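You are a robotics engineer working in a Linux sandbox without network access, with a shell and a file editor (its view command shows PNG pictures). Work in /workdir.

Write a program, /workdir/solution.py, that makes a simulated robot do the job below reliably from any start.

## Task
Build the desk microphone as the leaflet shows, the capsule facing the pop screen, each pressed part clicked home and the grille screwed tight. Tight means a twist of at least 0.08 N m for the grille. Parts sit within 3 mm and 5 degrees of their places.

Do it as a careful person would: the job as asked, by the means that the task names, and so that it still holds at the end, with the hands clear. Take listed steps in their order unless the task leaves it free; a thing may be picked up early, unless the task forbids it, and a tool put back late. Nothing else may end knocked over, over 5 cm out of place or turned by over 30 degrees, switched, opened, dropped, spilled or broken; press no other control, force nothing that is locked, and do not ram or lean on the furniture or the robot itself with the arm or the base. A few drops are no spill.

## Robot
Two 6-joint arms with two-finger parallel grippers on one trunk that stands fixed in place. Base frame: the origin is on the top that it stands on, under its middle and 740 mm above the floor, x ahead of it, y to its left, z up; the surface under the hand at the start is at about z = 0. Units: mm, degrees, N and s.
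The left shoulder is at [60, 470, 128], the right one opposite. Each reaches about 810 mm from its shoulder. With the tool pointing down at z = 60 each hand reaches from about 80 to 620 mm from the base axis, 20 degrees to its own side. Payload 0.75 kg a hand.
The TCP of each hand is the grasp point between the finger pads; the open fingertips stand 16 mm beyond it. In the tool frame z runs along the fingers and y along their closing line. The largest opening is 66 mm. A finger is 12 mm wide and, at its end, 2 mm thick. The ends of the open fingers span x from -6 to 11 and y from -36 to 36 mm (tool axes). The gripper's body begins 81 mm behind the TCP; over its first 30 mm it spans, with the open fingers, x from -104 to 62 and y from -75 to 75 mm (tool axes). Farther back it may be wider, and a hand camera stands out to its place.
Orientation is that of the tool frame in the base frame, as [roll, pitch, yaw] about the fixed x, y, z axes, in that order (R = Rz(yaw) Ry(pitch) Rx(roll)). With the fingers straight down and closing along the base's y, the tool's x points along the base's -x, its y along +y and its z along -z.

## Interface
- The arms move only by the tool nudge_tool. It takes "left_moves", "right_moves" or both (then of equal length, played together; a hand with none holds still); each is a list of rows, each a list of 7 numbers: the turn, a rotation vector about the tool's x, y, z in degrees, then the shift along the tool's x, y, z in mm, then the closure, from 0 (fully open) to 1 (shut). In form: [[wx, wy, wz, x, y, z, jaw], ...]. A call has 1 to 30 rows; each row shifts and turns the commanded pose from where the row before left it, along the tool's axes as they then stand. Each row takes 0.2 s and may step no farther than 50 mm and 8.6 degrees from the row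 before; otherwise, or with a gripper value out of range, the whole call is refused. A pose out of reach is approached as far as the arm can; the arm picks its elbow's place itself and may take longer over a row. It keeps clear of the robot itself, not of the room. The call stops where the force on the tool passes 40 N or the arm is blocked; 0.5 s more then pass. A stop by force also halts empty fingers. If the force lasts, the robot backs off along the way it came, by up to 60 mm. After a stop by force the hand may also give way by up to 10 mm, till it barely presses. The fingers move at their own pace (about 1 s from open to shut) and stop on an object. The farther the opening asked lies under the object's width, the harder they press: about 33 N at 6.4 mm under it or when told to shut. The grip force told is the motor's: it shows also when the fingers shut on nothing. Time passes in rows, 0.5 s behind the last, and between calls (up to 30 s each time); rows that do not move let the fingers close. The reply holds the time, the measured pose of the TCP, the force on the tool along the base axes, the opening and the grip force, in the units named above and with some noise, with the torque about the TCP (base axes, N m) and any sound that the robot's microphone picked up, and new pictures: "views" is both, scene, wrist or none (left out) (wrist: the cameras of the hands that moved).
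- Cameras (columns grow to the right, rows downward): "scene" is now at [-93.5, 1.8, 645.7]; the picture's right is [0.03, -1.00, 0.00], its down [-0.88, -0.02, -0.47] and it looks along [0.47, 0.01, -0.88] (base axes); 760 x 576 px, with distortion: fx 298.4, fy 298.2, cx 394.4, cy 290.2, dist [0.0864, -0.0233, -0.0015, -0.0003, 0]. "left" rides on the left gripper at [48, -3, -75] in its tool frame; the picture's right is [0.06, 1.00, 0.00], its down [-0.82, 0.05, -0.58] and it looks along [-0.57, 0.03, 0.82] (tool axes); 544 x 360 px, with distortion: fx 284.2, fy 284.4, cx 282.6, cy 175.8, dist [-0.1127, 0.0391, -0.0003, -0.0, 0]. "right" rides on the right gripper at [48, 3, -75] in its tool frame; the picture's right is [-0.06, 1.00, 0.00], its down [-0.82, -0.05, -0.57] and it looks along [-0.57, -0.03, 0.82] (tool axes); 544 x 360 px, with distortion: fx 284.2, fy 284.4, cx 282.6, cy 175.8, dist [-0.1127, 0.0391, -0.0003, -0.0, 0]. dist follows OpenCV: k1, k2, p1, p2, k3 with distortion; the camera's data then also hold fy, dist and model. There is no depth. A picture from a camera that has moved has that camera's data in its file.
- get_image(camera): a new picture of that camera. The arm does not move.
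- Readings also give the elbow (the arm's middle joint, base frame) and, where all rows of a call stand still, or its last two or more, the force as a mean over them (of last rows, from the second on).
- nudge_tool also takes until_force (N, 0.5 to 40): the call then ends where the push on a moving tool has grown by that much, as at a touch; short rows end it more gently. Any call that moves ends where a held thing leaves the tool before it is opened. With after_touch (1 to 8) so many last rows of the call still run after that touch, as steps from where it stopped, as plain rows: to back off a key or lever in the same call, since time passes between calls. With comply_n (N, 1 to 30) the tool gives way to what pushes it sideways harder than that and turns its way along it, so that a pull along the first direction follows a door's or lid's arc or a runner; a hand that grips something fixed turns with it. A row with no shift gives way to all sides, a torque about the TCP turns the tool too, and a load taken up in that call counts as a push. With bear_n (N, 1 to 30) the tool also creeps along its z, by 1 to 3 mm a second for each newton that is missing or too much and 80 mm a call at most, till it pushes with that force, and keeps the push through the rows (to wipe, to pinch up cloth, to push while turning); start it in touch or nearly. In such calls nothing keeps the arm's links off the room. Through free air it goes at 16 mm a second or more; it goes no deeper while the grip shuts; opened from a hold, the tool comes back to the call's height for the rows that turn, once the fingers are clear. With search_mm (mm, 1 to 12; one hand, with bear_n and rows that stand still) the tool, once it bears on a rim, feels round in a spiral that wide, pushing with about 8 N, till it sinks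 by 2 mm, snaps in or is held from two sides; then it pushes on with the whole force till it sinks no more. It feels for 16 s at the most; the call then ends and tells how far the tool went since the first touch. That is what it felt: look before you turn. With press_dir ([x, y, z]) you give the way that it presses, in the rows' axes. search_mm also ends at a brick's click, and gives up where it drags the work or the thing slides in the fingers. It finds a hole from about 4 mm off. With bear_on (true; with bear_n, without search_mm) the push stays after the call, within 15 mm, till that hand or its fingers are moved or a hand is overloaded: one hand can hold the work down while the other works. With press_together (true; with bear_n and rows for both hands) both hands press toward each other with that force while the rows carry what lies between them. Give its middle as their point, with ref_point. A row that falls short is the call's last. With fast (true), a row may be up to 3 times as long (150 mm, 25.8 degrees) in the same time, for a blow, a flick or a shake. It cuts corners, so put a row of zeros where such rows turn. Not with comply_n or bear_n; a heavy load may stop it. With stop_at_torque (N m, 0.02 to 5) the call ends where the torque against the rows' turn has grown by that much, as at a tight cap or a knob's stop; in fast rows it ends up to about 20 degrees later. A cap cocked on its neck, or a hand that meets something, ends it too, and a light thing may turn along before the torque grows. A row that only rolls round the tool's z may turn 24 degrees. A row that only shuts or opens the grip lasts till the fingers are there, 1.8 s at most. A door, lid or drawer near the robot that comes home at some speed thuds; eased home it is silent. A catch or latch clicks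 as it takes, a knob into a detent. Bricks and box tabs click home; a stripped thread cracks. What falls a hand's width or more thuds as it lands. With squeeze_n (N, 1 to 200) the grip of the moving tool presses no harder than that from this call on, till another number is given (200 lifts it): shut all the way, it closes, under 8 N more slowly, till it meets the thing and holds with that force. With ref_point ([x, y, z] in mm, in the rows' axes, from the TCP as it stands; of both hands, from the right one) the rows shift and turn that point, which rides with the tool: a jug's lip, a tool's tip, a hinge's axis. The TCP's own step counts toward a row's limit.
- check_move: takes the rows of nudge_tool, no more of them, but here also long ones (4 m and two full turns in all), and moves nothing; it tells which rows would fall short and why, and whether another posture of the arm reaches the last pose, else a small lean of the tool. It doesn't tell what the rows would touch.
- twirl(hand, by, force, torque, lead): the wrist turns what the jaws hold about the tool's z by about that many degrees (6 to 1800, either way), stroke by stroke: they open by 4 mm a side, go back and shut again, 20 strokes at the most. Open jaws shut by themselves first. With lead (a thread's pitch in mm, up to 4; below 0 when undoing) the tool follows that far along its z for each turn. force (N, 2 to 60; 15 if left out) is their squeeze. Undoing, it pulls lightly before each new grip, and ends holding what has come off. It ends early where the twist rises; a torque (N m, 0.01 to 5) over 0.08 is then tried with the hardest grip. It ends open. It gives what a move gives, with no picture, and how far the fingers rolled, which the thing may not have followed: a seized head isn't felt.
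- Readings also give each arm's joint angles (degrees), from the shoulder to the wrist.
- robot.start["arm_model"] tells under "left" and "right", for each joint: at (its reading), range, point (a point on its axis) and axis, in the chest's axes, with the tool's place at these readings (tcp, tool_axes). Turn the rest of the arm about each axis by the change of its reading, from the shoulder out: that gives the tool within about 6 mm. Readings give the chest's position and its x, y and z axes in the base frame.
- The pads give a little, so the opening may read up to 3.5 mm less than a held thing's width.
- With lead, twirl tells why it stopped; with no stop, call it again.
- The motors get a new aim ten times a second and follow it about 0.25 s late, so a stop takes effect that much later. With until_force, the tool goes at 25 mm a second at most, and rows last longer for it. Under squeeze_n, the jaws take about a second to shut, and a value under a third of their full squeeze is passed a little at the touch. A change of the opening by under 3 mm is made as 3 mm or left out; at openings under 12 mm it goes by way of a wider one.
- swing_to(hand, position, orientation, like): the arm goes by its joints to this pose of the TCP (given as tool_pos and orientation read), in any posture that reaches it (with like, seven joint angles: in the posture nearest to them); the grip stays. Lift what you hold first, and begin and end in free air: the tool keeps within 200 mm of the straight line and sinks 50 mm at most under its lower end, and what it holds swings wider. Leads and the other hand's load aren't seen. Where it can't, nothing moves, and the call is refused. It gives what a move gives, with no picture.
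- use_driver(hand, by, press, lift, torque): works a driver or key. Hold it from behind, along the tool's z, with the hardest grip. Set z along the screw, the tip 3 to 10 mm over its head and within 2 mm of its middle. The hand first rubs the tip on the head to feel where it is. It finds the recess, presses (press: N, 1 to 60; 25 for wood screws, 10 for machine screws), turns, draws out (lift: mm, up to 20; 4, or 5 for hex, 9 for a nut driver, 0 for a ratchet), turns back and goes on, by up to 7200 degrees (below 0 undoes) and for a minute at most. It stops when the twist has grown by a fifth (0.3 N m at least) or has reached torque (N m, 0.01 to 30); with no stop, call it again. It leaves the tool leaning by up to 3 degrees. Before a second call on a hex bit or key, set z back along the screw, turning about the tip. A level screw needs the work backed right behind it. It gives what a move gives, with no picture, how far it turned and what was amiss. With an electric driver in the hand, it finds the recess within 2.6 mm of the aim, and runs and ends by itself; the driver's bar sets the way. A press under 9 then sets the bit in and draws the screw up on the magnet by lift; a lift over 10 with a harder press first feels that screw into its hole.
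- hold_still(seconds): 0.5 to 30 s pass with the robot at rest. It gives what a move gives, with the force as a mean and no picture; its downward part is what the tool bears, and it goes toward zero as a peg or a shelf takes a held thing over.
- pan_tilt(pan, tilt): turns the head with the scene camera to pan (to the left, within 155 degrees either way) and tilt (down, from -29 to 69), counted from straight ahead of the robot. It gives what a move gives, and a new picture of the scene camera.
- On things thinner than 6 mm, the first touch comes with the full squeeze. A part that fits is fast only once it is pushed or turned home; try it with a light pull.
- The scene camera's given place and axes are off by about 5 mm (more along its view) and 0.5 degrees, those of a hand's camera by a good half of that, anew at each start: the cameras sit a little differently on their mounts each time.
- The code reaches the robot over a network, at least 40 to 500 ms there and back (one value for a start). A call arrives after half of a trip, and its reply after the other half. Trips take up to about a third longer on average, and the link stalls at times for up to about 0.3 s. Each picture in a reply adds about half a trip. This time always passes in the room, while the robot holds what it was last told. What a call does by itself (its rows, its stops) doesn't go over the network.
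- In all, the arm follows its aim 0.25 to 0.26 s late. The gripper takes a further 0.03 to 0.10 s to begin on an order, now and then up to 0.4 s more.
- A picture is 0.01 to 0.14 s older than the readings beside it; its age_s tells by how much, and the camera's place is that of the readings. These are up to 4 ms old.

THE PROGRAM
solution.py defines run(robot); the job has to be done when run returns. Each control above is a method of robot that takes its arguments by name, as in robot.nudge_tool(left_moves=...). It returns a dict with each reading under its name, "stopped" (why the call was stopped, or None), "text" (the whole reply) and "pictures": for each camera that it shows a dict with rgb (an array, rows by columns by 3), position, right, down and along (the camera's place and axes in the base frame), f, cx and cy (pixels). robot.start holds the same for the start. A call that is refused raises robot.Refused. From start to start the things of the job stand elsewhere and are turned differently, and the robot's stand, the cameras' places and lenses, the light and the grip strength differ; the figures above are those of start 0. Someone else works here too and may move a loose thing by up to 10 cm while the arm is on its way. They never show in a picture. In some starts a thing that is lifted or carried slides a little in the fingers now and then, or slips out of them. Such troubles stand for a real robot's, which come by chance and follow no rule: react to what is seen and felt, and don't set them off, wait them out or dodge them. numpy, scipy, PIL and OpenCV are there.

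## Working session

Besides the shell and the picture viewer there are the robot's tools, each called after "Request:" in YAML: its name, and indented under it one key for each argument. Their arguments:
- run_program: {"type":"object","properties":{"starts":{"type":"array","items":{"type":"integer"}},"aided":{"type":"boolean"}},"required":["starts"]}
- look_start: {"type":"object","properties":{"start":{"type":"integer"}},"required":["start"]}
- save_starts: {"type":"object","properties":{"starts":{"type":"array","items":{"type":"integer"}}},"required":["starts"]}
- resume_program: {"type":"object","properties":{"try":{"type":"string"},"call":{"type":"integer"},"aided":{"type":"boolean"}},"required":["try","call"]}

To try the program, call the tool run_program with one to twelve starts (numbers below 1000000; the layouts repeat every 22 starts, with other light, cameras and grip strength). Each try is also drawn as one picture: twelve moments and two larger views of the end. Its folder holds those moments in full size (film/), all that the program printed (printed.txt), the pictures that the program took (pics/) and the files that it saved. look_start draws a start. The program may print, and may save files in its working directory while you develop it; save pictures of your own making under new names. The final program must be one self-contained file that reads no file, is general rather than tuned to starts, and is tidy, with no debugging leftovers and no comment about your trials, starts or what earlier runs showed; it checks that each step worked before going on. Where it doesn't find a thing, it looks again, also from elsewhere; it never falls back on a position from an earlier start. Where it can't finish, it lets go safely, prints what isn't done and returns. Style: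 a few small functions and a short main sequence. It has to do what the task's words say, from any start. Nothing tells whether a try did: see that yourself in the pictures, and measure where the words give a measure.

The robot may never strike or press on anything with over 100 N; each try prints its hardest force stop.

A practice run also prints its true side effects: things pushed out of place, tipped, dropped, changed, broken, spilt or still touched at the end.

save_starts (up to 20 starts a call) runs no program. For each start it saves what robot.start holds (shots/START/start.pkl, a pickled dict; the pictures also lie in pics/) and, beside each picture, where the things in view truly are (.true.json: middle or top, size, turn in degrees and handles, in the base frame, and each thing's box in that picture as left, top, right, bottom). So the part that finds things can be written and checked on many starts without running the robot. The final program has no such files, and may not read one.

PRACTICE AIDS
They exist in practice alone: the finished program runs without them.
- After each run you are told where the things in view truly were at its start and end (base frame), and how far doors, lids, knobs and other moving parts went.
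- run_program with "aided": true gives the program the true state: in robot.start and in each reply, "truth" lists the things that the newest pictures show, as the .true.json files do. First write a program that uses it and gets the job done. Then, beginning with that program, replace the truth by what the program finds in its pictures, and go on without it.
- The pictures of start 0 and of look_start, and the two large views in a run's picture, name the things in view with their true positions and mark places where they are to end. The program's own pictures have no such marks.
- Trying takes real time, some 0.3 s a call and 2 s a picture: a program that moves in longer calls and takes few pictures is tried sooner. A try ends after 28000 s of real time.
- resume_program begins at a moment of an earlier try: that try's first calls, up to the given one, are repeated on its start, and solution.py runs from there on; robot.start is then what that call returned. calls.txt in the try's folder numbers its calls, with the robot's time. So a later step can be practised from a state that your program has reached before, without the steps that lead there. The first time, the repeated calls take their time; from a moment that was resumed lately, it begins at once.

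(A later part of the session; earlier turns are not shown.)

```bash
cd /workdir; cat src/10_geometry.py src/20_shapes.py src/30_pictures.py
```

```text
"""Builds the desk microphone from its leaflet.

Things are found by fitting their outlines to the pictures. Every fit also calibrates the arms,
whose readings are some degrees off. Lengths are in mm, angles in degrees, poses are 4 x 4 matrices.
"""
import functools
import itertools
import re
from dataclasses import dataclass

import cv2
import numpy as np
from scipy.sparse.csgraph import dijkstra
from scipy.spatial.transform import Rotation


class Trouble(Exception):
    """A step did not work; the text tells how."""


# ---------------------------------------------------------------- poses

X, Y, Z = np.eye(3)


def unit(v):
    v = np.asarray(v, float)
    return v / np.maximum(np.linalg.norm(v, axis=-1, keepdims=True), 1e-9)


def pose(place=(0, 0, 0), axes=np.eye(3)):
    T = np.eye(4)
    T[:3, :3], T[:3, 3] = axes, place
    return T


def shift(x=0, y=0, z=0):
    return pose((x, y, z))


def turn(axis, degrees):
    """The turn about X, Y or Z; an array of angles gives an array of poses."""
    i, j = (np.argmax(axis) + np.array([1, 2])) % 3
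    a = np.radians(degrees)
    T = np.zeros(np.shape(a) + (4, 4)) + np.eye(4)
    T[..., i, i], T[..., i, j], T[..., j, i], T[..., j, j] = np.cos(a), -np.sin(a), np.sin(a), np.cos(a)
    return T


def twist(v):
    """The pose given by a rotation vector and a shift."""
    return pose(v[3:], Rotation.from_rotvec(v[:3], degrees=True).as_matrix())


def untwist(T):
    return np.r_[Rotation.from_matrix(T[:3, :3]).as_rotvec(degrees=True), T[:3, 3]]


def inv(T):
    return np.linalg.inv(T)


def between(A, B):
    """The twist that leads from A to B, in the axes of A."""
    return untwist(inv(A) @ B)


def angle_between(A, B):
    return np.degrees(Rotation.from_matrix((inv(A) @ B)[..., :3, :3]).magnitude())


def apply(T, points):
    return np.asarray(points) @ np.swapaxes(T[..., :3, :3], -1, -2) + T[..., None, :3, 3]


def heading(v):
    return np.degrees(np.arctan2(v[1], v[0]))


def lean(T):
    """How far the z axis of a pose is from upright."""
    return np.degrees(np.arccos(np.clip(T[..., 2, 2], -1, 1)))


# ---------------------------------------------------------------- shapes

class Solid:
    """A cylinder (size: diameter) or a box (size: two sides) that reaches from z0 to z1 in its frame.

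    bevel rounds its edges, bore opens a round hole in its top, and with z0 = z1 it is a mere mark on a
    surface. weight, crease and base tell how well its outline, its inner edges and its lower edge show.
    """

    def __init__(self, size, z0, z1, frame=np.eye(4), bevel=0.4, bore=0, weight=1.0, crease=1.0, base=1.0):
        self.round = np.isscalar(size)
        self.half = np.r_[np.broadcast_to(size, 2), z1 - z0] / 2
        self.frame = frame @ shift(z=(z0 + z1) / 2)
        self.mark = z0 == z1
        self.bevel = 0 if self.mark else bevel
        self.bore, self.weight, self.crease, self.base = bore, weight, crease, base
        self.edges = self.rims() if self.round else self.box_edges()

    def moved(self, T):
        twin = object.__new__(Solid)
        twin.__dict__ = dict(self.__dict__, frame=T @ self.frame)
        return twin

    @staticmethod
    def spots(half):
        """Evenly spread places along an edge."""
        n = int(np.clip(round(half / 1.2), 3, 30))
        return half * np.linspace(-1, 1, 2 * n + 1)[1::2, None]

    @staticmethod
    def pack(edges):
        """Rows of points, tangents and the normals of the two faces that meet there."""
        return np.concatenate([np.stack(np.broadcast_arrays(*edge)) for edge in edges], 1)

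    def rims(self):
        r, _, h = self.half - self.bevel
        out = turn(Z, np.linspace(0, 360, 12 + 2 * int(r), endpoint=False))[:, :3, 0]
        along = np.cross(Z, out)
        edges = [(r * out + up * h * Z, along, up * Z, out) for up in ((1,) if self.mark else (1, -1))]
        if self.bore:
            edges.append((self.bore / 2 * out + h * Z, along, Z, unit(Z - out)))
        return self.pack(edges)

    def box_edges(self):
        h, E = self.half - self.bevel, np.eye(3)
        return self.pack([(self.spots(h[i]) * E[i] + a * h[j] * E[j] + b * h[k] * E[k], E[i], b * E[k], a * E[j])
                          for i, j, k in ((0, 1, 2), (1, 0, 2), (2, 0, 1)) for a in (1, -1) for b in (1, -1)
                          if not self.mark or (k == 2 and b == 1)])

    def corners(self):
        """Points that span the solid, in its frame."""
        if self.round:
            return np.vstack([turn(Z, np.arange(0, 360, 30))[:, :3, :3] @ (self.half * [1, 0, up]) for up in (1, -1)])
        return self.half * np.array(list(itertools.product((1, -1), repeat=3)))

    def limbs(self, eye):
        """The two lines where the side of a cylinder turns away from the eye."""
        r, _, h = self.half - self.bevel
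        wide = np.degrees(np.arccos(self.half[0] / max(np.hypot(*eye[:2]), self.half[0])))
        return self.pack([(r * out + self.spots(0.9 * h) * Z, Z, out, out)
                          for out in turn(Z, heading(eye) + np.array([wide, -wide]))[:, :3, 0]])

    def outline(self, eye):
        """Points on the edges as the eye sees them, with their tangents and weights."""
        eye = (eye - self.frame[:3, 3]) @ self.frame[:3, :3]
        p, t, a, b = np.hstack([self.edges, self.limbs(eye)]) if self.round and not self.mark else self.edges
        sight = unit(eye - p)
        fa, fb = (a * sight).sum(1), (b * sight).sum(1)
        limb, crease = (a == b).all(1), (fa > 0) & (fb > 0)
        bulge = np.where((crease | limb)[:, None], a + b, a * abs(fb)[:, None] + b * abs(fa)[:, None])
        w = np.where(crease, self.crease * np.clip(4 * np.minimum(fa, fb), 0, 1), (fa > 0) | (fb > 0))
        w = np.where(limb, np.clip(4 * np.hypot(sight[:, 0], sight[:, 1]) - 0.4, 0, 1), w)
        w = (fa > 0.15) if self.mark else w * np.where(a[:, 2] < 0, self.base, 1)
        return apply(self.frame, p + self.bevel * unit(bulge)), t @ self.frame[:3, :3].T, self.weight * w

    def hides(self, points, eye, grow=-0.4):
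        """Which of the points lie behind this solid."""
        if self.mark:
            return np.zeros(len(points), bool)
        o, d = (eye - self.frame[:3, 3]) @ self.frame[:3, :3], (points - eye) @ self.frame[:3, :3] + 1e-9
        h = self.half + grow
        ends = np.sort([(-h - o) / d, (h - o) / d], 0)
        near, far = ends[0].max(1), ends[1].min(1)
        if self.round:
            a, b = (d[:, :2] ** 2).sum(1), d[:, :2] @ o[:2]
            root = np.sqrt(np.maximum(b * b - a * (o[:2] @ o[:2] - h[0] ** 2), 0))
            near, far = np.maximum(near, (-b - root) / a), np.minimum(far, (-b + root) / a)
        entry, end = (np.linalg.norm(o[:2] + d[:, :2] * k, axis=1) for k in (near[:, None], 1))
        hollow = np.maximum(entry, end) < self.bore / 2 - grow * (self.bore > 0)
        return (near < far) & (near < 1) & (far > 0) & ~hollow

    def distance(self, points):
        """Signed distance of points from this solid."""
        p = abs((points - self.frame[:3, 3]) @ self.frame[:3, :3])
        if self.round:
            p = np.stack([np.hypot(p[..., 0], p[..., 1]), p[..., 2]], -1)
        p = p - self.half[-p.shape[-1]:]
        return np.linalg.norm(np.maximum(p, 0), axis=-1) + np.minimum(p.max(-1), 0)


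class Wire:
    """Straight edges that always show, each given by its ends."""

    def __init__(self, lines):
        self.points = np.concatenate([np.linspace(a, b, 18)[1:-1] for a, b in lines])
        self.tangents = np.repeat([unit(b - a) for a, b in lines], 16, 0)

    def outline(self, eye):
        return self.points, self.tangents, np.ones(len(self.points))

    def hides(self, points, eye):
        return np.zeros(len(points), bool)


def moved(shape, T):
    return [solid.moved(T) for solid in shape]


def outline(shape, eye):
    """The edges of a list of solids; what they hide of each other has no weight."""
    lines = [solid.outline(eye) for solid in shape]
    owner = np.repeat(np.arange(len(shape)), [len(line[0]) for line in lines])
    p, t, w = (np.concatenate(column) for column in zip(*lines))
    p, t, w, owner = p[w > 0], t[w > 0], w[w > 0], owner[w > 0]
    for k, solid in enumerate(shape):
        w = w * ((owner == k) | ~solid.hides(p, eye))
    return p, t, w


# ---------------------------------------------------------------- pictures

SEEN, UNSEEN = 0.2, 0.3  # the share of an outline that has to lie on edges, and that of one out of view
FINGER = np.array([[17.4, 19.7, -25], [9.2, 2.1, 16], [9.2, 0, 16], [-0.5, 0, 16], [-22.7, 6.1, -45]])


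def finger_corners(opening):
    return [(FINGER + Y * opening / 2) * [1, side, 1] for side in (1, -1)]


class Picture:
    """One camera picture, with the means to fit shapes to its edges. Poses here are in the camera's frame."""

    def __init__(self, data):
        self.rgb = data['rgb']
        axes = Rotation.from_matrix(np.column_stack([data['right'], data['down'], data['along']])).as_matrix()
        self.camera = pose(data['position'], axes)
        self.lens = np.array([[data['f'], 0, data['cx']], [0, data['fy'], data['cy']], [0, 0, 1]])
        self.distortion = np.asarray(data['dist'], float)
        self.tone = np.sqrt(cv2.GaussianBlur(self.rgb.astype(np.float32), (0, 0), 0.7) + 4)
        self.light = cv2.GaussianBlur((self.rgb.astype(np.float32) / 255) ** 2.2, (0, 0), 0.7)
        self.free = np.ones(self.rgb.shape[:2], np.uint8)
        self.maps = None

    def project(self, points):
        k1, k2, p1, p2, k3 = self.distortion
        x, y = (points[..., :2] / np.maximum(points[..., 2:], 5)).T
        r = np.minimum(x * x + y * y, 2.5)
        g = 1 + r * (k1 + r * (k2 + r * k3))
        g += 2 * np.clip(p1 * y + p2 * x, -0.01, 0.01)
        bent = np.array([x * g + p2 * r, y * g + p1 * r])
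        return bent.T * np.diag(self.lens)[:2] + self.lens[:2, 2]

    def rays(self, pixels):
        xy = cv2.undistortPoints(np.asarray(pixels, float).reshape(-1, 1, 2), self.lens, self.distortion)[:, 0]
        return np.c_[xy, np.ones(len(xy))]

    def shows(self, pixels, depths=np.inf):
        """Which of the pixels lie in the picture and not behind the fingers."""
        u, v = np.round(pixels).astype(int).T
        height, width = self.free.shape
        inside = (u.clip(3, width - 4) == u) & (v.clip(3, height - 4) == v)
        return inside & ((self.free[v % height, u % width] > 0) | (depths < 50))

    def mask_fingers(self, hand, opening):
        for corners, aside in zip(finger_corners(opening), (2000, -2000)):
            uv = self.project(apply(hand, corners))
            out = uv[1] + 1.6 * (uv[0] - uv[1])
            shade = np.int32([[out, *uv[1:4], uv[3] + 1.6 * (uv[4] - uv[3]), [aside, 900], [aside, out[1]]]])
            cv2.fillPoly(self.free, shade, 0)
            cv2.polylines(self.free, shade, True, 0, 7)

    def silhouette(self, shape, T):
        mask = np.zeros_like(self.free)
        for solid in shape:
            corners = apply(T @ solid.frame, solid.corners())
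            if corners[:, 2].max() > 20:
                cv2.fillConvexPoly(mask, cv2.convexHull(self.project(corners).round().astype(np.int32)), 1)
        return mask

    def tints(self, bare):
        """For each pixel: how much lighter, redder and bluer it is than the bare pixels, and the first squared."""
        logs = np.log(self.tone ** 2 + 4)
        red, green, blue = np.moveaxis(logs - np.median(logs[bare], 0), 2, 0)
        light = (red + green + blue) / 3
        return np.dstack([light, red - green, blue - green, light ** 2])

    def trace(self, shape, T, cover=()):
        """The edge points that should show, with their pixels, normals and weights; very near ones count more."""
        eye = inv(T)[:3, 3]
        p, t, w = outline(shape, eye)
        seen = apply(T, p)
        for solid in cover:
            w = w * ~solid.hides(seen, np.zeros(3), 1.0)
        uv = self.project(seen)
        normal = unit(self.project(apply(T, p + 0.1 * t)) - uv)[:, ::-1] * [1, -1]
        keep = (w > 0.02) & self.shows(uv, seen[:, 2]) & (seen[:, 2] > 20)
        return p[keep], uv[keep], normal[keep], w[keep] * np.maximum(105 / seen[keep, 2], 1)

    def nearest_edges(self, uv, normal, spread):
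        """For each pixel, how far along its normal the likeliest edge lies and how clear it is.

        Edges are chosen by tone, so that dark ones count, and placed by light, so that blur does not move them.
        """
        reach = np.ceil(2.5 * spread) + 2.5
        steps = np.arange(-reach, reach + 0.01, 0.5)
        across = np.array([-1.2, 0, 1.2])[:, None] * (normal[:, ::-1] * [1, -1])[:, None, None]
        at = (uv[:, None, None] + steps[:, None, None] * normal[:, None, None] + across).reshape(len(uv), -1, 2)
        slopes = []
        for image in (self.tone, self.light):
            line = cv2.remap(image, at.astype(np.float32), None, cv2.INTER_LINEAR, borderMode=cv2.BORDER_REPLICATE)
            line = line.reshape(len(uv), -1, 3, 3).mean(2)
            change = line[:, 2:] - line[:, :-2]
            slope = np.sqrt(change.mean(2) ** 2 + 3 * change.var(2))
            slopes.append((slope[:, :-2], slope[:, 1:-1], slope[:, 2:]))
        rows, steps = np.arange(len(uv)), steps[2:-2]
        a, b, c = slopes[0]
        merit = ((b >= a) & (b > c)) * np.sqrt(np.maximum(b - 0.04, 0)) * np.exp(-0.5 * (steps / spread) ** 2)
        chosen = merit.argmax(1)
        clear = (merit.max(1) > 0) * (1 - 0.04 / (b[rows, chosen] ** 2 + 0.04))
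        a, b, c = slopes[1]
        nearness = ((b >= a) & (b > c)) * np.maximum(1.6 - abs(steps - steps[chosen, None]), 0)
        peak = rows, nearness.argmax(1)
        exact = steps[peak[1]] + (a - c)[peak] / 4 / np.minimum((a - 2 * b + c)[peak], -1e-9)
        return np.where(nearness.max(1) > 0, exact, steps[chosen]), clear

    def shows_through(self, shape, T, cover):
        """Of the edges of a shape that lie behind the cover, the share that shows all the same."""
        p, uv, normal, weight = self.trace(shape, T)
        if len(p) < 10:
            return 0
        weight = weight * np.any([solid.hides(apply(T, p), np.zeros(3), -1.5) for solid in cover], 0)
        offset, clear = self.nearest_edges(uv, normal, 1.2)
        return weight @ (clear / (1 + 2 * offset ** 2) ** 2) / (weight.sum() + 10)

    def edge_maps(self):
        """How much each pixel looks like an edge, for twelve directions."""
        if self.maps is None:
            tone = cv2.GaussianBlur(self.tone, (0, 0), 0.8)
            gx, gy = (cv2.Sobel(tone, cv2.CV_32F, k, 1 - k, scale=1 / 8) for k in (1, 0))
            xx, xy, yy = (gx * gx).mean(2), (gx * gy).mean(2), (gy * gy).mean(2)
            slopes = np.sqrt([abs(xx * c * c + 2 * xy * c * s + yy * s * s)
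                              for c, s in np.float32(turn(Z, np.arange(0, 180, 15))[:, :2, 0])])
            maps = np.tanh(np.maximum(slopes - np.roll(slopes, 6, 0), 0) / 0.2)
            self.maps = np.where(self.free > 0, maps, np.float32(0.15))
        return self.maps

    def votes(self, shape, T, reach, cover=()):
        """How well the outline matches when shifted by up to reach pixels, and its middle pixel."""
        _, uv, normal, w = self.trace(shape, T, cover)
        size = 2 * reach + 1
        total = np.zeros((size, size), np.float32)
        if len(uv) < 10:
            return total, self.lens[:2, 2]
        maps, (height, width) = self.edge_maps(), self.free.shape
        for (u, v), k, weight in zip(np.round(uv).astype(int) - reach, np.round(heading(normal.T) / 15) % 12, w):
            patch = maps[int(k), max(v, 0):v + size, max(u, 0):u + size]
            total[max(-v, 0):height - v, max(-u, 0):width - u] += np.float32(weight) * (patch - np.float32(0.15))
        return total / w.sum(), uv.mean(0)

    def slide(self, shape, T, reach, cover=()):
        """The best shift of the whole outline across the picture: its score and the pose."""
        votes, middle = self.votes(shape, T, reach, cover)
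        step = np.array(np.unravel_index(votes.argmax(), votes.shape))[::-1] - reach
        a, b = unit(self.rays([middle, middle + step]))
        return votes.max(), twist(np.r_[np.degrees(np.cross(a, b)), 0, 0, 0]) @ T

    def slot_turn(self, T, length, cover=()):
        """By how much T has to be turned for the straight edges round its origin to run along its y axis."""
        turns = np.arange(-90, 90, 0.5)
        grid = np.stack(np.meshgrid(np.linspace(-4.5, 4.5, 31), np.linspace(-0.5, 0.5, 27) * length, [0]), -1)
        points = apply(T @ turn(Z, turns), grid.reshape(-1, 3))
        pixels, few = self.project(points), points[::30, ::10].reshape(-1, 3)
        hidden = ~self.shows(self.project(few)) | np.any([solid.hides(few, np.zeros(3)) for solid in cover], 0)
        if hidden.mean() > 0.1 or T[:3, 2] @ unit(T[:3, 3]) > -0.35:
            return 0
        tones = cv2.remap(self.tone.mean(2), pixels.astype(np.float32), None, cv2.INTER_CUBIC)
        return turns[(np.diff(tones.reshape(-1, 27, 31).mean(1)) ** 2).sum(1).argmax()]

    def motion(self, T, points):
        """How the pixels of the points move with each of the six twists of T."""
        nudged = [points + 0.01 * np.radians(np.cross(axis, points)) for axis in np.eye(3)]
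        nudged += [points + 0.01 * axis for axis in np.eye(3)]
        return np.stack([self.project(apply(T, p)) - self.project(apply(T, points)) for p in nudged], -1) / 0.01

    def refine(self, shape, T, prior, covariance, spreads=(4, 3, 2, 1.5, 1.2, 1.2), cover=()):
        """Draws the outline onto the edges: the share that found one, the pose and its covariance.

        Where little of the outline is in view, the share tends to UNSEEN.
        """
        known = inv(covariance)
        for spread in spreads:
            p, uv, normal, weight = self.trace(shape, T, cover)
            if len(p) < 10:
                return UNSEEN, prior, covariance
            offset, clear = self.nearest_edges(uv, normal, spread)
            J, strayed, step = np.einsum('ni,nij->nj', normal, self.motion(T, p)), between(prior, T), np.zeros(6)
            for _ in range(5):
                w = weight * clear / (1 + ((offset - J @ step) / (0.6 * spread)) ** 2) ** 2
                H = J.T * w @ J / 4 + known
                step = np.linalg.solve(H, J.T * w @ offset / 4 - known @ strayed)
            T = T @ twist(step)
        return (w.sum() + 10 * UNSEEN) / (weight.sum() + 10), T, inv(H)

    def fit(self, shape, prior, covariance, cover=(), tries=40):
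        """Searches all the poses that the covariance allows; gives what refine gives."""
        points = self.trace(shape, prior, cover)[0]
        if len(points) < 10:
            return UNSEEN, prior, covariance
        motion = self.motion(prior, points)
        blur = np.sqrt(np.einsum('nij,jk,nik->ni', motion, covariance, motion).max())
        starts = [prior]
        if blur > 1.5:
            draws = np.random.default_rng(0).multivariate_normal(np.zeros(6), covariance, min(tries, int(3 * blur)))
            middle = motion.mean(0)
            draws -= draws @ middle.T @ inv(middle @ covariance @ middle.T) @ middle @ covariance
            reach = int(min(3 * blur + 2, 110))
            slid = [self.slide(shape, prior @ twist(v), reach, cover) for v in (np.zeros(6), *draws)]
            starts += [T for _, T in sorted(slid, key=lambda s: -s[0])[:4]]
        fits = [self.refine(shape, T, prior, covariance, cover=cover) for T in starts]
        return max(fits, key=lambda f: f[0] - 0.002 * between(prior, f[1]) @ inv(covariance) @ between(prior, f[1]))
```

```bash
cd /workdir; cat src/40_parts.py src/50_belief.py src/60_arm.py
```

```text
# ---------------------------------------------------------------- the things of the job

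PAD = np.array([3.0, 0, 9])  # the middle of the finger pads in the tool frame
TIP = np.array([4.5, 0, 12.3])  # where they take hold of something that lies flat
END = np.array([4.4, 0, 16])  # the end of the shut fingers
WIDEST, SPARE = 66, 16  # how far the fingers open, and how much wider than a part
ANY_TURN = np.arange(0, 360, 15)
HALF_TURN = np.array([0, 180])
ANY_SIDE = range(0, 180, 15)
UPRIGHT, SLANTED, FLAT = (0, 15, -15, 30, -30), (45, -45, 55, -55), (65, -65, 75, -75, 90, -90)
BEYOND = (105, -105, 120, -120)
POST, SHAFT, SOCKET = shift(35, 0), shift(-12, -32), shift(-60, 0)
PLATE = 18  # the height of the foot's plate


@dataclass(eq=False)
class Grasp:
    pose: np.ndarray  # of the tool, in the frame of the part
    width: float
    cost: float = 0

    @property
    def opening(self):
        return min(self.width + SPARE, WIDEST) if self.width else 0


def pinches(lowest, width, tilts=UPRIGHT, sides=(0,), frame=np.eye(4), cost=0, at=PAD):
    """Grasps across a part's axis whose fingertips stay above lowest."""
    return [Grasp(frame @ shift(z=lowest + 7 * np.cos(np.radians(t)) + 6.5 * abs(np.sin(np.radians(t))))
                  @ turn(Z, side) @ turn(Y, 180 + t) @ shift(*-at), width, cost + (abs(t) - abs(tilts[0])) / 25)
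            for side in sides for t in tilts]


def rim_pinches(tilts, rolls=(0,), middle=28.8, width=32):
    """Grasps across the capsule's disc, which lies flat at first, or along the whole capsule."""
    return [Grasp(shift(z=middle) @ turn(X, roll) @ turn(Y, 180 + way * t) @ shift(*-TIP), width)
            for t in tilts for roll in rolls for way in (1, -1)]


def overturned(height):
    return shift(z=height) @ turn(X, 180)


@dataclass(eq=False)
class Thing:
    """Something on the bench. Its frame has z up, as it stands in the finished microphone."""
    name: str
    shape: list
    turns: np.ndarray  # the turns about z that leave it the same
    tint: tuple  # how much lighter, redder and bluer than the table it looks, and how patchy
    tips: tuple = (0,)  # by how much it can be tipped over and rest on the table, the usual way first
    seat: np.ndarray = None  # its pose on the foot
    depth: float = 0  # how far it slides onto its seat
    above: float = 0  # how much higher it has to pass on its way there
    clicks: bool = False
    screws: bool = False
    grasps: list = ()  # for putting it in place
    spare: list = ()  # for turning it over
    squeeze: float = 200
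    play: float = 4  # how far above its seat it may stand until it is pressed or screwed home
    wiggle: float = 0  # by how much it is turned to and fro where it catches
    berth: np.ndarray = None  # its pose in the rack, if it comes there
    slot: tuple = ()  # the height and the length of the slot in its top
    grain: list = ()  # lines that its reflections run along
    rolls: tuple = ()  # by how much it may have rolled over sideways after a fall

    # what is found out about it
    home: bool = False  # whether it was heard to click or felt to be tight
    wound: float = 0  # how far it was screwed
    fitted: tuple = ()  # the solids of the parts that it bears
    laid: tuple = ()  # the tip in which it was laid down
    astray: bool = False  # whether it may have fallen, any way up
    not_at: tuple = ()  # places where it only seemed to be
    views: tuple = ()  # the tool poses from which it was looked at
    score: float = 0  # how well it showed from the head
    rest: np.ndarray = None  # its pose relative to its spot
    spot: object = None  # x, y, yaw, and how far it is raised and leans

    def pose(self):
        x, y, yaw, z, *leaning = self.spot.value
        return shift(x, y, z) @ turn(Z, yaw) @ twist([*leaning, 0, 0, 0, 0]) @ self.rest

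    def solids(self):
        return [*self.shape, *self.fitted]

    def placed(self):
        return [solid for solid in moved(self.solids(), self.pose()) if not solid.mark]

    def points(self):
        return np.vstack([apply(solid.frame, solid.corners()) for solid in self.shape])

    def middle(self):
        return apply(self.pose(), self.points()).mean(0)

    def fit(self, picture, prior, covariance, cover, tries=40):
        """As Picture.fit, with the turn taken from the slot where there is one."""
        quality, T, covariance = picture.fit(self.solids(), prior, covariance, cover, tries)
        if self.slot:
            T = T @ turn(Z, picture.slot_turn(T @ shift(z=self.slot[0]), self.slot[1], cover))
        return quality, T, covariance

    def plainness(self):
        """A key to sort by: colourful things are easier to find than grey ones, and large ones than small ones."""
        return np.abs(self.tint[:3]).sum() < 0.4, -np.ptp(self.points(), axis=0).prod()

    def turn_shows(self, tip):
        """Whether its turn about its own axis is known well enough when it is tipped over by so much."""
        return tip < 30 or 0 not in self.tips or len(self.turns) > 2

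    def resting(self, tip, axis=Y):
        """Its pose on the table, tipped over by so much, with its middle over the origin."""
        points = apply(turn(axis, tip), self.points())
        middle = (points.min(0) + points.max(0)) / 2
        return shift(-middle[0], -middle[1] * axis[0], -points[:, 2].min() * (tip != 0)) @ turn(axis, tip)

    def rests(self):
        """The ways in which it may now rest on the table."""
        if self.astray:
            return [self.resting(tip) for tip in self.tips] + [self.resting(roll, X) for roll in self.rolls]
        return [self.resting(tip) for tip in self.laid or self.tips[:self.berth is None]]


def make_foot():
    return Thing('foot', [
        Solid((180.3, 110.3), 2.2, 19, bevel=5, crease=0), Solid(12, 19, 59.7, POST, weight=0.5, base=0),
        Solid((8.1, 8.1), 59.7, 73.7, POST, base=0), Solid(10.9, 19, 20.3, SHAFT, weight=0.5),
        Solid(5.9, 20.3, 29, SHAFT, weight=0.5, base=0), Solid((18.1, 18.1), 19, 33.6, SOCKET, weight=0.7, base=0.3),
        Solid((9.2, 9.2), 33.6, 33.6, SOCKET)], np.array([0]), (-0.75, -0.05, 0.1, 0.2))


def make_rack():
    return Thing('rack', [Solid((150, 60), 0, 20)], HALF_TURN, (-0.2, 0.2, -0.25, 0.25))


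def make_leaflet():
    sheet = shift(0, -96) @ turn(X, -27)
    return Thing('leaflet', [Solid((420, 4), 0, 297, sheet, crease=0),
                             Solid((110, 68), 2, 2, sheet @ shift(140, 0, 44) @ turn(X, 90), weight=0.5)],
                 np.array([0]), (0.1, 0, 0, 0.6))


def make_parts():
    """The parts in the order of the leaflet."""
    disc, ring = shift(z=28.8) @ turn(Y, 90), shift(z=159.4) @ turn(Y, 90)
    return [
        Thing('gain knob', [Solid(22.5, 0, 17.4, crease=0), Solid(18.3, 17.4, 17.4)],
              ANY_TURN, (-0.05, 0.1, -0.3, 0.25), (0, 90, 180), SHAFT @ shift(z=20.2), depth=9, clicks=True,
              grasps=pinches(3, 23),
              spare=pinches(1.5, 23, SLANTED + FLAT) + pinches(1.5, 23, SLANTED, frame=overturned(17.4))),
        Thing('stem tube', [Solid(22, 0, 29.6, bore=13.1)],
              ANY_TURN, (-0.35, 0, 0, 0.3), (0, 90), POST @ shift(z=18), depth=56,
              grasps=pinches(10, 22), spare=pinches(9, 22, SLANTED + FLAT)),
        Thing('rubber damper', [Solid(38, 0, 12.2, bore=13.1)],
              ANY_TURN, (-0.45, 0.75, -0.1, 0.3), (0, 90), POST @ shift(z=47.3), depth=26.7, squeeze=11,
              grasps=pinches(1.5, 38), spare=pinches(1.5, 38, SLANTED + FLAT)),
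        Thing('bottom cup', [Solid(49.9, 0, 7.8), Solid(43, 7.8, 24.5, base=0.3), Solid(39.9, 26, 26),
                             Solid((2.3, 27), 24.7, 24.7, weight=2.5)],
              HALF_TURN, (-0.1, -0.03, 0.04, 0.25), (0, 101, 180), POST @ shift(z=60), depth=14, clicks=True,
              slot=(25.4, 27), grasps=pinches(10, 43, sides=ANY_SIDE),
              spare=pinches(9.5, 43, SLANTED + FLAT, ANY_SIDE) + pinches(12, 50, SLANTED, ANY_SIDE, overturned(26))),
        Thing('circuit board', [Solid((1.6, 26), 0, 62, bevel=0.2, crease=0.3),
                                Solid((11.7, 17.7), 35.7, 54, crease=0.5)],
              HALF_TURN, (-0.6, 0.4, -0.2, 0.3), (88,), POST @ shift(z=78), depth=8, clicks=True, play=3,
              wiggle=2, berth=shift(-55, 0, 6.2),
              grasps=pinches(38, 26, UPRIGHT + SLANTED + FLAT, at=TIP) + pinches(39, 12, sides=(90,), cost=6),
              spare=pinches(38, 26, BEYOND, at=TIP)),
        Thing('brass band', [Solid(53.1, 0, 10.3, bore=44)],
              ANY_TURN, (-0.5, 0.08, -0.25, 0.25), (0, 90), POST @ shift(z=68), depth=18, above=56,
              grasps=pinches(1.5, 53), spare=pinches(1.5, 53, SLANTED + FLAT)),
        Thing('body sleeve', [Solid(49.9, 0, 63.5, bore=43.9)],
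              ANY_TURN, (-0.8, -0.6, 0.13, 0.5), (0, 90), POST @ shift(z=78), depth=8, above=56,
              grasps=pinches(38, 50), spare=pinches(26, 50, SLANTED + FLAT)),
        Thing('capsule deck', [Solid(43, 0, 6.5, weight=0.3), Solid(50.3, 6.5, 16), Solid(41.7, 16, 23.3, base=0.3),
                               Solid((4.8, 13), 23, 23, weight=5)],
              HALF_TURN, (-1.05, 0, 0.07, 0.25), (0, 90, 180), POST @ shift(z=135), depth=7, clicks=True,
              slot=(23, 15), grasps=pinches(7, 50, sides=ANY_SIDE),
              spare=pinches(4, 50, SLANTED + FLAT, ANY_SIDE) + pinches(4, 50, SLANTED, ANY_SIDE, overturned(23.3))),
        Thing('capsule', [Solid(31.8, -6.1, 6.1, disc, crease=0.5), Solid((11.9, 17.9), 7.1, 13.8, crease=0.5),
                          Solid((4.2, 12), 0, 7.1, crease=0.5), Solid(24.6, 6.1, 6.1, disc, weight=0.5),
                          Solid(24.6, 6.1, 6.1, disc @ turn(Y, 180), weight=0.5)],
              HALF_TURN, (-0.25, 0.15, -0.55, 0.3), (90,), POST @ shift(z=151.3), depth=7, clicks=True,
              rolls=(71,), grasps=rim_pinches((45, 60, 75)) + pinches(20, 12, SLANTED + FLAT, (90,), cost=1),
              spare=rim_pinches((75, 90, 105, 120), (0, 25, -25))
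              + rim_pinches((90, 98, 106, 120), (90, -90), 22.3, 45)),
        Thing('grille', [Solid(50, -13.2, 0, turn(X, 180), bore=42), Solid(49, 1, 65, bevel=14.5, crease=0, base=0)],
              ANY_TURN, (-0.2, 0, 0.03, 0.45), (90, 0, 180), POST @ shift(z=151), depth=10, above=38, screws=True,
              play=6.5, grain=[Wire(apply(turn(Z, ANY_TURN[::2]), [[24.5, 0, 18], [24.5, 0, 54]]))],
              grasps=pinches(24, 49, UPRIGHT + SLANTED + FLAT),
              spare=pinches(24, 49, SLANTED + FLAT, frame=overturned(65))),
        Thing('pop screen', [Solid((8, 8), 0, 14), Solid((13.8, 13.8), 14, 43.6, crease=0.4),
                             Solid(6.9, 43.6, 114, base=0), Solid(92.5, -4.5, 4.5, ring, bevel=4.5, crease=0)],
              HALF_TURN, (-0.8, -0.03, 0.1, 0.3), (91,), SOCKET @ shift(z=19.6), depth=14, above=8, clicks=True,
              berth=shift(50, 0, 6.2),
              grasps=pinches(26, 14, SLANTED + FLAT, (0, 90)) + pinches(26, 14, SLANTED + FLAT, cost=3, at=TIP)
              + [grasp for z in (47, 67, 87) for grasp in pinches(z, 7, SLANTED + FLAT, ANY_SIDE, cost=z / 20)],
              spare=pinches(26, 14, BEYOND, (90,), at=TIP) + pinches(26, 14, BEYOND, at=TIP))]


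# ---------------------------------------------------------------- what is known, and how well

class Belief:
    """One Kalman filter over the errors of the arms and the spots of the things."""

    NOISE = np.diag(np.array([0.15, 0.15, 0.1, 0.25, 0.25, 0.3]) ** 2)

    def __init__(self):
        self.mean, self.covariance = np.zeros(0), np.zeros((0, 0))

    def unknown(self, value, sigma):
        index = len(self.mean) + np.arange(len(sigma))
        self.mean = np.r_[self.mean, value]
        self.covariance = np.pad(self.covariance, (0, len(sigma)))
        self.covariance[index, index] = np.square(sigma)
        return Unknown(self, index)

    def predict(self, model, unknowns):
        """The pose that model() gives, how it depends on the unknowns, and its covariance."""
        T, J = model(), np.zeros((6, len(self.mean)))
        for k in np.concatenate([u.index for u in unknowns]):
            self.mean[k] += 0.01
            J[:, k] = between(T, model()) / 0.01
            self.mean[k] -= 0.01
        return T, J, J @ self.covariance @ J.T + self.NOISE

    def learn(self, model, unknowns, seen, covariance):
        """Takes in that the predicted pose, sharpened by a picture, has become seen."""
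        before = self.mean.copy()
        for _ in range(3):
            T, J, S = self.predict(model, unknowns)
            gain = self.covariance @ J.T @ inv(S)
            self.mean = before + gain @ (between(T, seen) + J @ (self.mean - before))
        self.covariance = self.covariance - gain @ (S - covariance) @ gain.T


class Unknown:
    def __init__(self, belief, index):
        self.belief, self.index = belief, index

    @property
    def value(self):
        return self.belief.mean[self.index]

    @property
    def sigma(self):
        return np.sqrt(self.belief.covariance[self.index, self.index])

    def reset(self, value, sigma):
        self.belief.mean[self.index] = value
        self.belief.covariance[self.index] = self.belief.covariance[:, self.index] = 0
        self.loosen(sigma)

    def loosen(self, sigma):
        self.belief.covariance[self.index, self.index] += np.square(sigma)


# ---------------------------------------------------------------- an arm

UPPER_ARM, FOREARM, HAND = np.array([59.6, 0, 300]), 300, 199.8
LOWEST, HIGHEST = np.array([-165, -98, 22, -168, 12, -168]), np.array([165, 66, 172, 168, 121, 168])
PARKED = np.array([0, -14, 90, 0, 104, 0.0])
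PLAY = np.array([0.16, 0.9, 0.35, 0.08, 0.25, 0.2])  # how far friction keeps a moving joint behind its command
STIFFNESS = np.array([300, 300, 300, 60, 120, 60])  # N m per radian
LIGHT, HARD = 12, 31  # N: the push that slides a part on, and the one that clicks it home
MOUNTS = {'left': [-28.07, -26.48, 83.6, 48, -3, -75], 'right': [-26.9, -28.55, 90.16, 48, 3, -75]}
FINGER_BALLS = np.array([[1.5, 1, 15, 1], [7.5, 1, 15, 1], [4, 2.5, 9, 4], [3, 4.5, 0, 7], [2, 8, -16, 11],
                         [13, 12, -33, 11], [-9, 12, -33, 11], [18, 15, -51, 12], [-15, 15, -51, 12], [0, 16, -66, 17]])
HAND_BALLS = np.array([[7, -64, -84, 17], [-8, -64, -84, 17], [7, 64, -84, 17], [-8, 64, -84, 17],
                       [0, -34, -92, 23], [0, 34, -92, 23], [0, 0, -102, 28], [46, -9, -90, 17], [46, 9, -90, 17],
                       [-45, 0, -114, 22], [-70, 0, -118, 25], [-90, -9, -111, 22], [-90, 9, -111, 22],
                       [0, 0, -135, 36], [0, 0, -170, 34], [0, 0, -200, 34]])


def drawn_in(joints):
    """The posture that faces the same way with the hand drawn in as when parked."""
    return PARKED + joints * [1, 0, 0, 0, 0, 1]


class Arm:
    """Moves one arm by its joints. Poses are true ones: the readings corrected by the calibration."""

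    def __init__(self, robot, side, belief):
        self.robot, self.side, self.sign = robot, side, {'left': -1, 'right': 1}[side]
        self.shoulder = np.array([60, -470 * self.sign, 128.0])
        self.offsets = belief.unknown(np.zeros(6), [2, 2, 2.5, 4, 4, 4])
        self.flange = belief.unknown([0, 0, 0, -1, 0, -1], [0.3, 0.3, 0.3, 0.7, 0.5, 0.7])
        self.mount = twist(np.array(MOUNTS[side]))
        self.jaw, self.slack = 0.0, np.zeros(6)  # slack: the command less the reading
        self.clicks = 0  # the fits that it heard snap home, less those that popped out again
        self.load, self.held, self.width = None, None, 0  # what it holds, its pose in the tool and its width
        self.read(robot.start)

    # kinematics

    def links(self, joints):
        """The frames of the forearm and of the tool."""
        q1, q2, q3, q4, q5, q6 = np.moveaxis(joints * [self.sign, 1, 1, self.sign, 1, self.sign], -1, 0)
        forearm = pose(self.shoulder) @ turn(Z, q1) @ turn(Y, q2) @ pose(UPPER_ARM) @ turn(Y, q3)
        return forearm, forearm @ shift(z=FOREARM) @ turn(Z, q4) @ turn(Y, q5) @ turn(Z, q6) @ shift(z=HAND)

    def angles(self, T):
        """The inverse of links, with the elbow up and the wrist bent down."""
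        x, y, z = np.moveaxis(T[..., :3, 3] - HAND * T[..., :3, 2] - self.shoulder, -1, 0)
        upper, far, crank = np.linalg.norm(UPPER_ARM), np.sqrt(x * x + y * y + z * z), heading(UPPER_ARM[::-2])
        elbow = np.arccos(np.clip((far ** 2 - upper ** 2 - FOREARM ** 2) / (2 * upper * FOREARM), -1, 1))
        q1, q3 = heading((x, y)), np.degrees(elbow) + crank
        q2 = heading((z, np.hypot(x, y))) - heading((upper + FOREARM * np.cos(elbow), FOREARM * np.sin(elbow))) - crank
        M = np.moveaxis(turn(Y, -q2 - q3) @ turn(Z, -q1) @ T, (-2, -1), (0, 1))
        q4, q5, q6 = heading(M[:, 2]), np.degrees(np.arccos(M[2, 2].clip(-1, 1))), heading((-M[2, 0], M[2, 1]))
        return np.stack([self.sign * q1, q2, q3, self.sign * q4, q5, self.sign * q6], -1)

    def tool(self, joints=None):
        joints = self.joints if joints is None else joints
        return self.links(joints + self.offsets.value)[1] @ twist(self.flange.value)

    def camera(self):
        return self.tool() @ self.mount

    def solve(self, T):
        return self.angles(T @ inv(twist(self.flange.value))) - self.offsets.value

    def strain(self, joints):
        """A cost that grows toward the joints' limits and is infinite beyond them."""
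        room = np.minimum(joints - LOWEST, HIGHEST - joints)
        room[..., 2] = np.minimum(room[..., 2], room[..., 2] + self.offsets.value[2])
        cost = 3 * (np.maximum(1 - room / 20, 0) ** 2).sum(-1) + ((joints[..., [3, 5]] / [70, 200]) ** 2).sum(-1)
        wrist = apply(self.links(joints)[0], [FOREARM * Z])[..., 0, :] - self.shoulder
        ahead = (wrist * turn(Z, self.sign * joints[..., 0])[..., :3, 0]).sum(-1)
        return np.where((room.min(-1) > 0) & (ahead > 70), cost, np.inf)

    def balls(self, joints, opening, load=np.zeros((0, 3))):
        """Centres and radii of balls that fill the arm and cover the points of its load."""
        fingers = FINGER_BALLS + [0, opening / 2, 0, 0]
        hand = np.vstack([fingers, fingers * [1, -1, 1, 1], HAND_BALLS, np.c_[load, np.zeros(len(load))]])
        forearm = apply(self.links(joints + self.offsets.value)[0], np.outer(np.arange(0, FOREARM, 43), Z))
        return np.concatenate([apply(self.tool(joints), hand[:, :3]), forearm], -2), np.r_[hand[:, 3], [35] * 7]

    def lever(self, point):
        """How a point that rides with the tool moves with each joint, in mm per degree."""
        here = apply(self.tool(), [point])
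        return (apply(self.tool(self.joints + 0.01 * np.eye(6)), [point]) - here)[:, 0].T / 0.01

    # readings and moves

    def read(self, reply):
        axes = Rotation.from_euler('xyz', reply[self.side + '_orientation'], degrees=True).as_matrix()
        self.joints = self.angles(pose(reply[self.side + '_tool_pos'], axes))
        self.force = np.array(reply[self.side + '_contact_force'])
        self.opening, self.reply = reply[self.side + '_opening'], reply
        self.clicks += reply.get('heard', '').count('snap') - reply.get('heard', '').count('pop')
        return reply

    def picture(self):
        self.command([self.joints + self.slack], views='wrist')
        picture = Picture(self.reply['pictures'][self.side])
        picture.camera = self.camera()
        picture.mask_fingers(inv(self.mount), self.opening)
        return picture

    def find_mount(self):
        """Places the camera by the edges of the fingers in its picture."""
        picture = Picture(self.robot.start['pictures'][self.side])
        edges = [Wire([(c[k], c[k + 1]) for c in finger_corners(self.opening) for k in (0, 2, 3)])]
        prior, covariance = inv(self.mount), np.diag(np.array([0.3, 0.3, 0.3, 4, 4, 4]) ** 2)
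        fits = [picture.refine(edges, prior @ shift(*v), prior, covariance, (8, 5, 3, 2, 1.5))
                for v in itertools.product((-4, 0, 4), (-3, 0, 3), (-4, 0, 4))]
        self.mount = inv(max(fits, key=lambda f: f[0])[1])

    def rows(self, commands):
        poses = self.links(np.array(commands))[1]
        return [[*between(a, b).tolist(), self.jaw] for a, b in zip(poses, poses[1:])]

    def barred(self, path):
        """The places on a path, from 0 to 1, where the robot says that it would fall short."""
        picks = np.linspace(len(path) - 1, 0, min(len(path), 30)).round().astype(int)[::-1]
        rows = self.rows([self.joints + self.slack, *path[picks]])
        text = self.robot.check_move(**{self.side + '_moves': rows})['text']
        short = re.search(r'fall short: row ([\d, ]+)', text)
        return [int(row) / len(picks) for row in short[1].split(',')] if short else []

    def command(self, commands, **options):
        """Plays joint commands; tells whether they ran to their end."""
        path = [self.joints + self.slack]
        for goal in commands:
            path.extend(self.pace(path[-1], goal, 45))
        for k in range(0, len(path) - 1, 30):
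            batch = path[k:k + 31]
            self.read(self.robot.nudge_tool(**{self.side + '_moves': self.rows(batch)}, **options))
            stopped = self.reply['stopped'] or 'out of reach' in self.reply['text']
            self.slack = np.zeros(6) if stopped else batch[-1] - self.joints
            if self.load and ('left the tool' in str(stopped) or self.opening < 0.6 * self.width):
                part, self.load = self.load, None
                part.astray = True
                raise Trouble(f'the {part.name} slipped out of the fingers')
            if stopped:
                return False
        return True

    def follow(self, path):
        """Goes through free air along a path of joint angles, leading each joint by its play."""
        steps = np.diff([self.joints, *path], axis=0)
        leads, lead = [], self.slack.clip(-PLAY, PLAY)
        for step in steps:
            lead = np.where(abs(step) > 0.03, PLAY * np.sign(step), lead)
            leads.append(lead)
        before = self.joints
        if not self.command([self.joints + leads[0], *(np.array(path) + leads)]):
            raise Trouble(f'the {self.side} arm was stopped: {self.reply["stopped"] or "out of reach"}')
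        ran = (abs(self.joints - before) > 0.3) & (abs(steps[-1]) > 0.1)
        self.slack = np.where(ran, lead, self.slack.clip(-PLAY, PLAY))

    def pace(self, a, b, step=36):
        """The joint angles on the way from a to b, a row apart."""
        tools = self.links(np.linspace(a, b, 9))[1]
        turned, shifted = 8 * np.max([np.linalg.norm(between(A, B).reshape(2, 3), axis=1)
                                      for A, B in zip(tools, tools[1:])], 0)
        return np.linspace(a, b, int(max(5.5 * turned, shifted) / step) + 2)[1:]

    def line(self, target, step=12):
        """Moves the tool in a straight line."""
        start = self.tool()
        way = between(start, target)
        count = int(max(np.linalg.norm(way[:3]) / 4, np.linalg.norm(way[3:]) / step)) + 1
        path = self.solve(np.array([start @ twist(way * (k + 1) / count) for k in range(count)]))
        if abs(path - path.clip(LOWEST, HIGHEST)).max() > 5 or abs(np.diff([self.joints, *path], axis=0)).max() > 25:
            raise Trouble(f'the {self.side} arm does not reach far enough')
        self.follow(path)

    def settle(self, target, point=PAD, tolerance=0.6, away=Z):
        """Brings a point that rides with the tool to where the target pose has it.

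        The joints stick, so every try backs away and comes in by the same stroke, aimed anew by the last miss.
        It ends where it touches something.
        """
        goal = self.solve(target)
        back = self.solve(pose(10 * away) @ target) - goal
        play = PLAY * np.where(back > -0.01, 1, -1)
        aim = goal - play
        for gain in (1, 0.6, 0.6, 0.5, 0.5, 0.5, 0.5, 0):
            stroke = [aim + share * back for share in (1, 0.5, 0.15, 0, 0)]
            if not self.command([self.joints + play, *[aim + back + 2.4 * play] * 2, *stroke]):
                raise Trouble(f'the {self.side} arm was stopped')
            miss = (apply(target, [point]) - apply(self.tool(), [point]))[0]
            miss -= 0.6 * (miss @ away) * away
            askew = angle_between(self.tool(), target)
            if max(np.linalg.norm(miss), askew / 1.5) < tolerance or np.linalg.norm(self.force) > LIGHT:
                return
            aim = aim + gain * (goal - self.joints)

    def press(self, point, depth, firm=-np.inf, wiggle=0):
        """Lowers a point that rides with the tool by depth, or a little beyond.

        It ends at a click or at a light resistance, after turning by wiggle either way.
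        Within firm of the depth it pushes hard.
        """
        def height():
            return apply(self.tool(), [point])[0, 2]

        start, top, clicks = self.links(self.joints + self.slack)[1], height(), self.clicks
        sunk, push, step, turns = 0, 0, 2.5, [-2 * wiggle, wiggle] if wiggle else []
        for _ in range(50):
            limit = HARD if depth - sunk < firm else LIGHT
            spent = push > 1.6 * limit or self.force[2] > (limit if push > 4 else HARD)
            if self.clicks > clicks or sunk > depth + 3.5 or (spent and not (turns and limit == LIGHT)):
                break
            if spent:
                start = start @ pose(point) @ twist([*turns.pop() * start[2, :3], 0, 0, 0]) @ pose(-point)
                push -= 4
            spring = np.degrees(np.degrees(self.lever(point)[2]) / 1000 * -push / STIFFNESS)
            if not self.command([self.angles(shift(z=-sunk - step) @ start) + spring]):
                break
            gained = top - height() - sunk
            sunk += gained
            push = push + 4 if gained < 0.35 * step else max(push - 2.5 * max(gained - step, 0), 0)
            step = np.clip(min(1.5 * gained, (depth - sunk) / 2), 2, 7)

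    def relax(self):
        """Takes the spring out of the joints, bit by bit as long as they still push."""
        for _ in range(8):
            if self.force[2] > 5:
                self.command([self.joints + self.slack * max(1 - 0.8 / (abs(self.slack).max() + 1e-6), 0)])
        self.slack = self.slack.clip(-PLAY, PLAY)
        self.command([self.joints])

    def grip(self, opening, **options):
        self.jaw = float(np.clip(1 - opening / WIDEST, 0, 1))
        self.read(self.robot.nudge_tool(**{self.side + '_moves': [[0] * 6 + [self.jaw]]}, **options))
```

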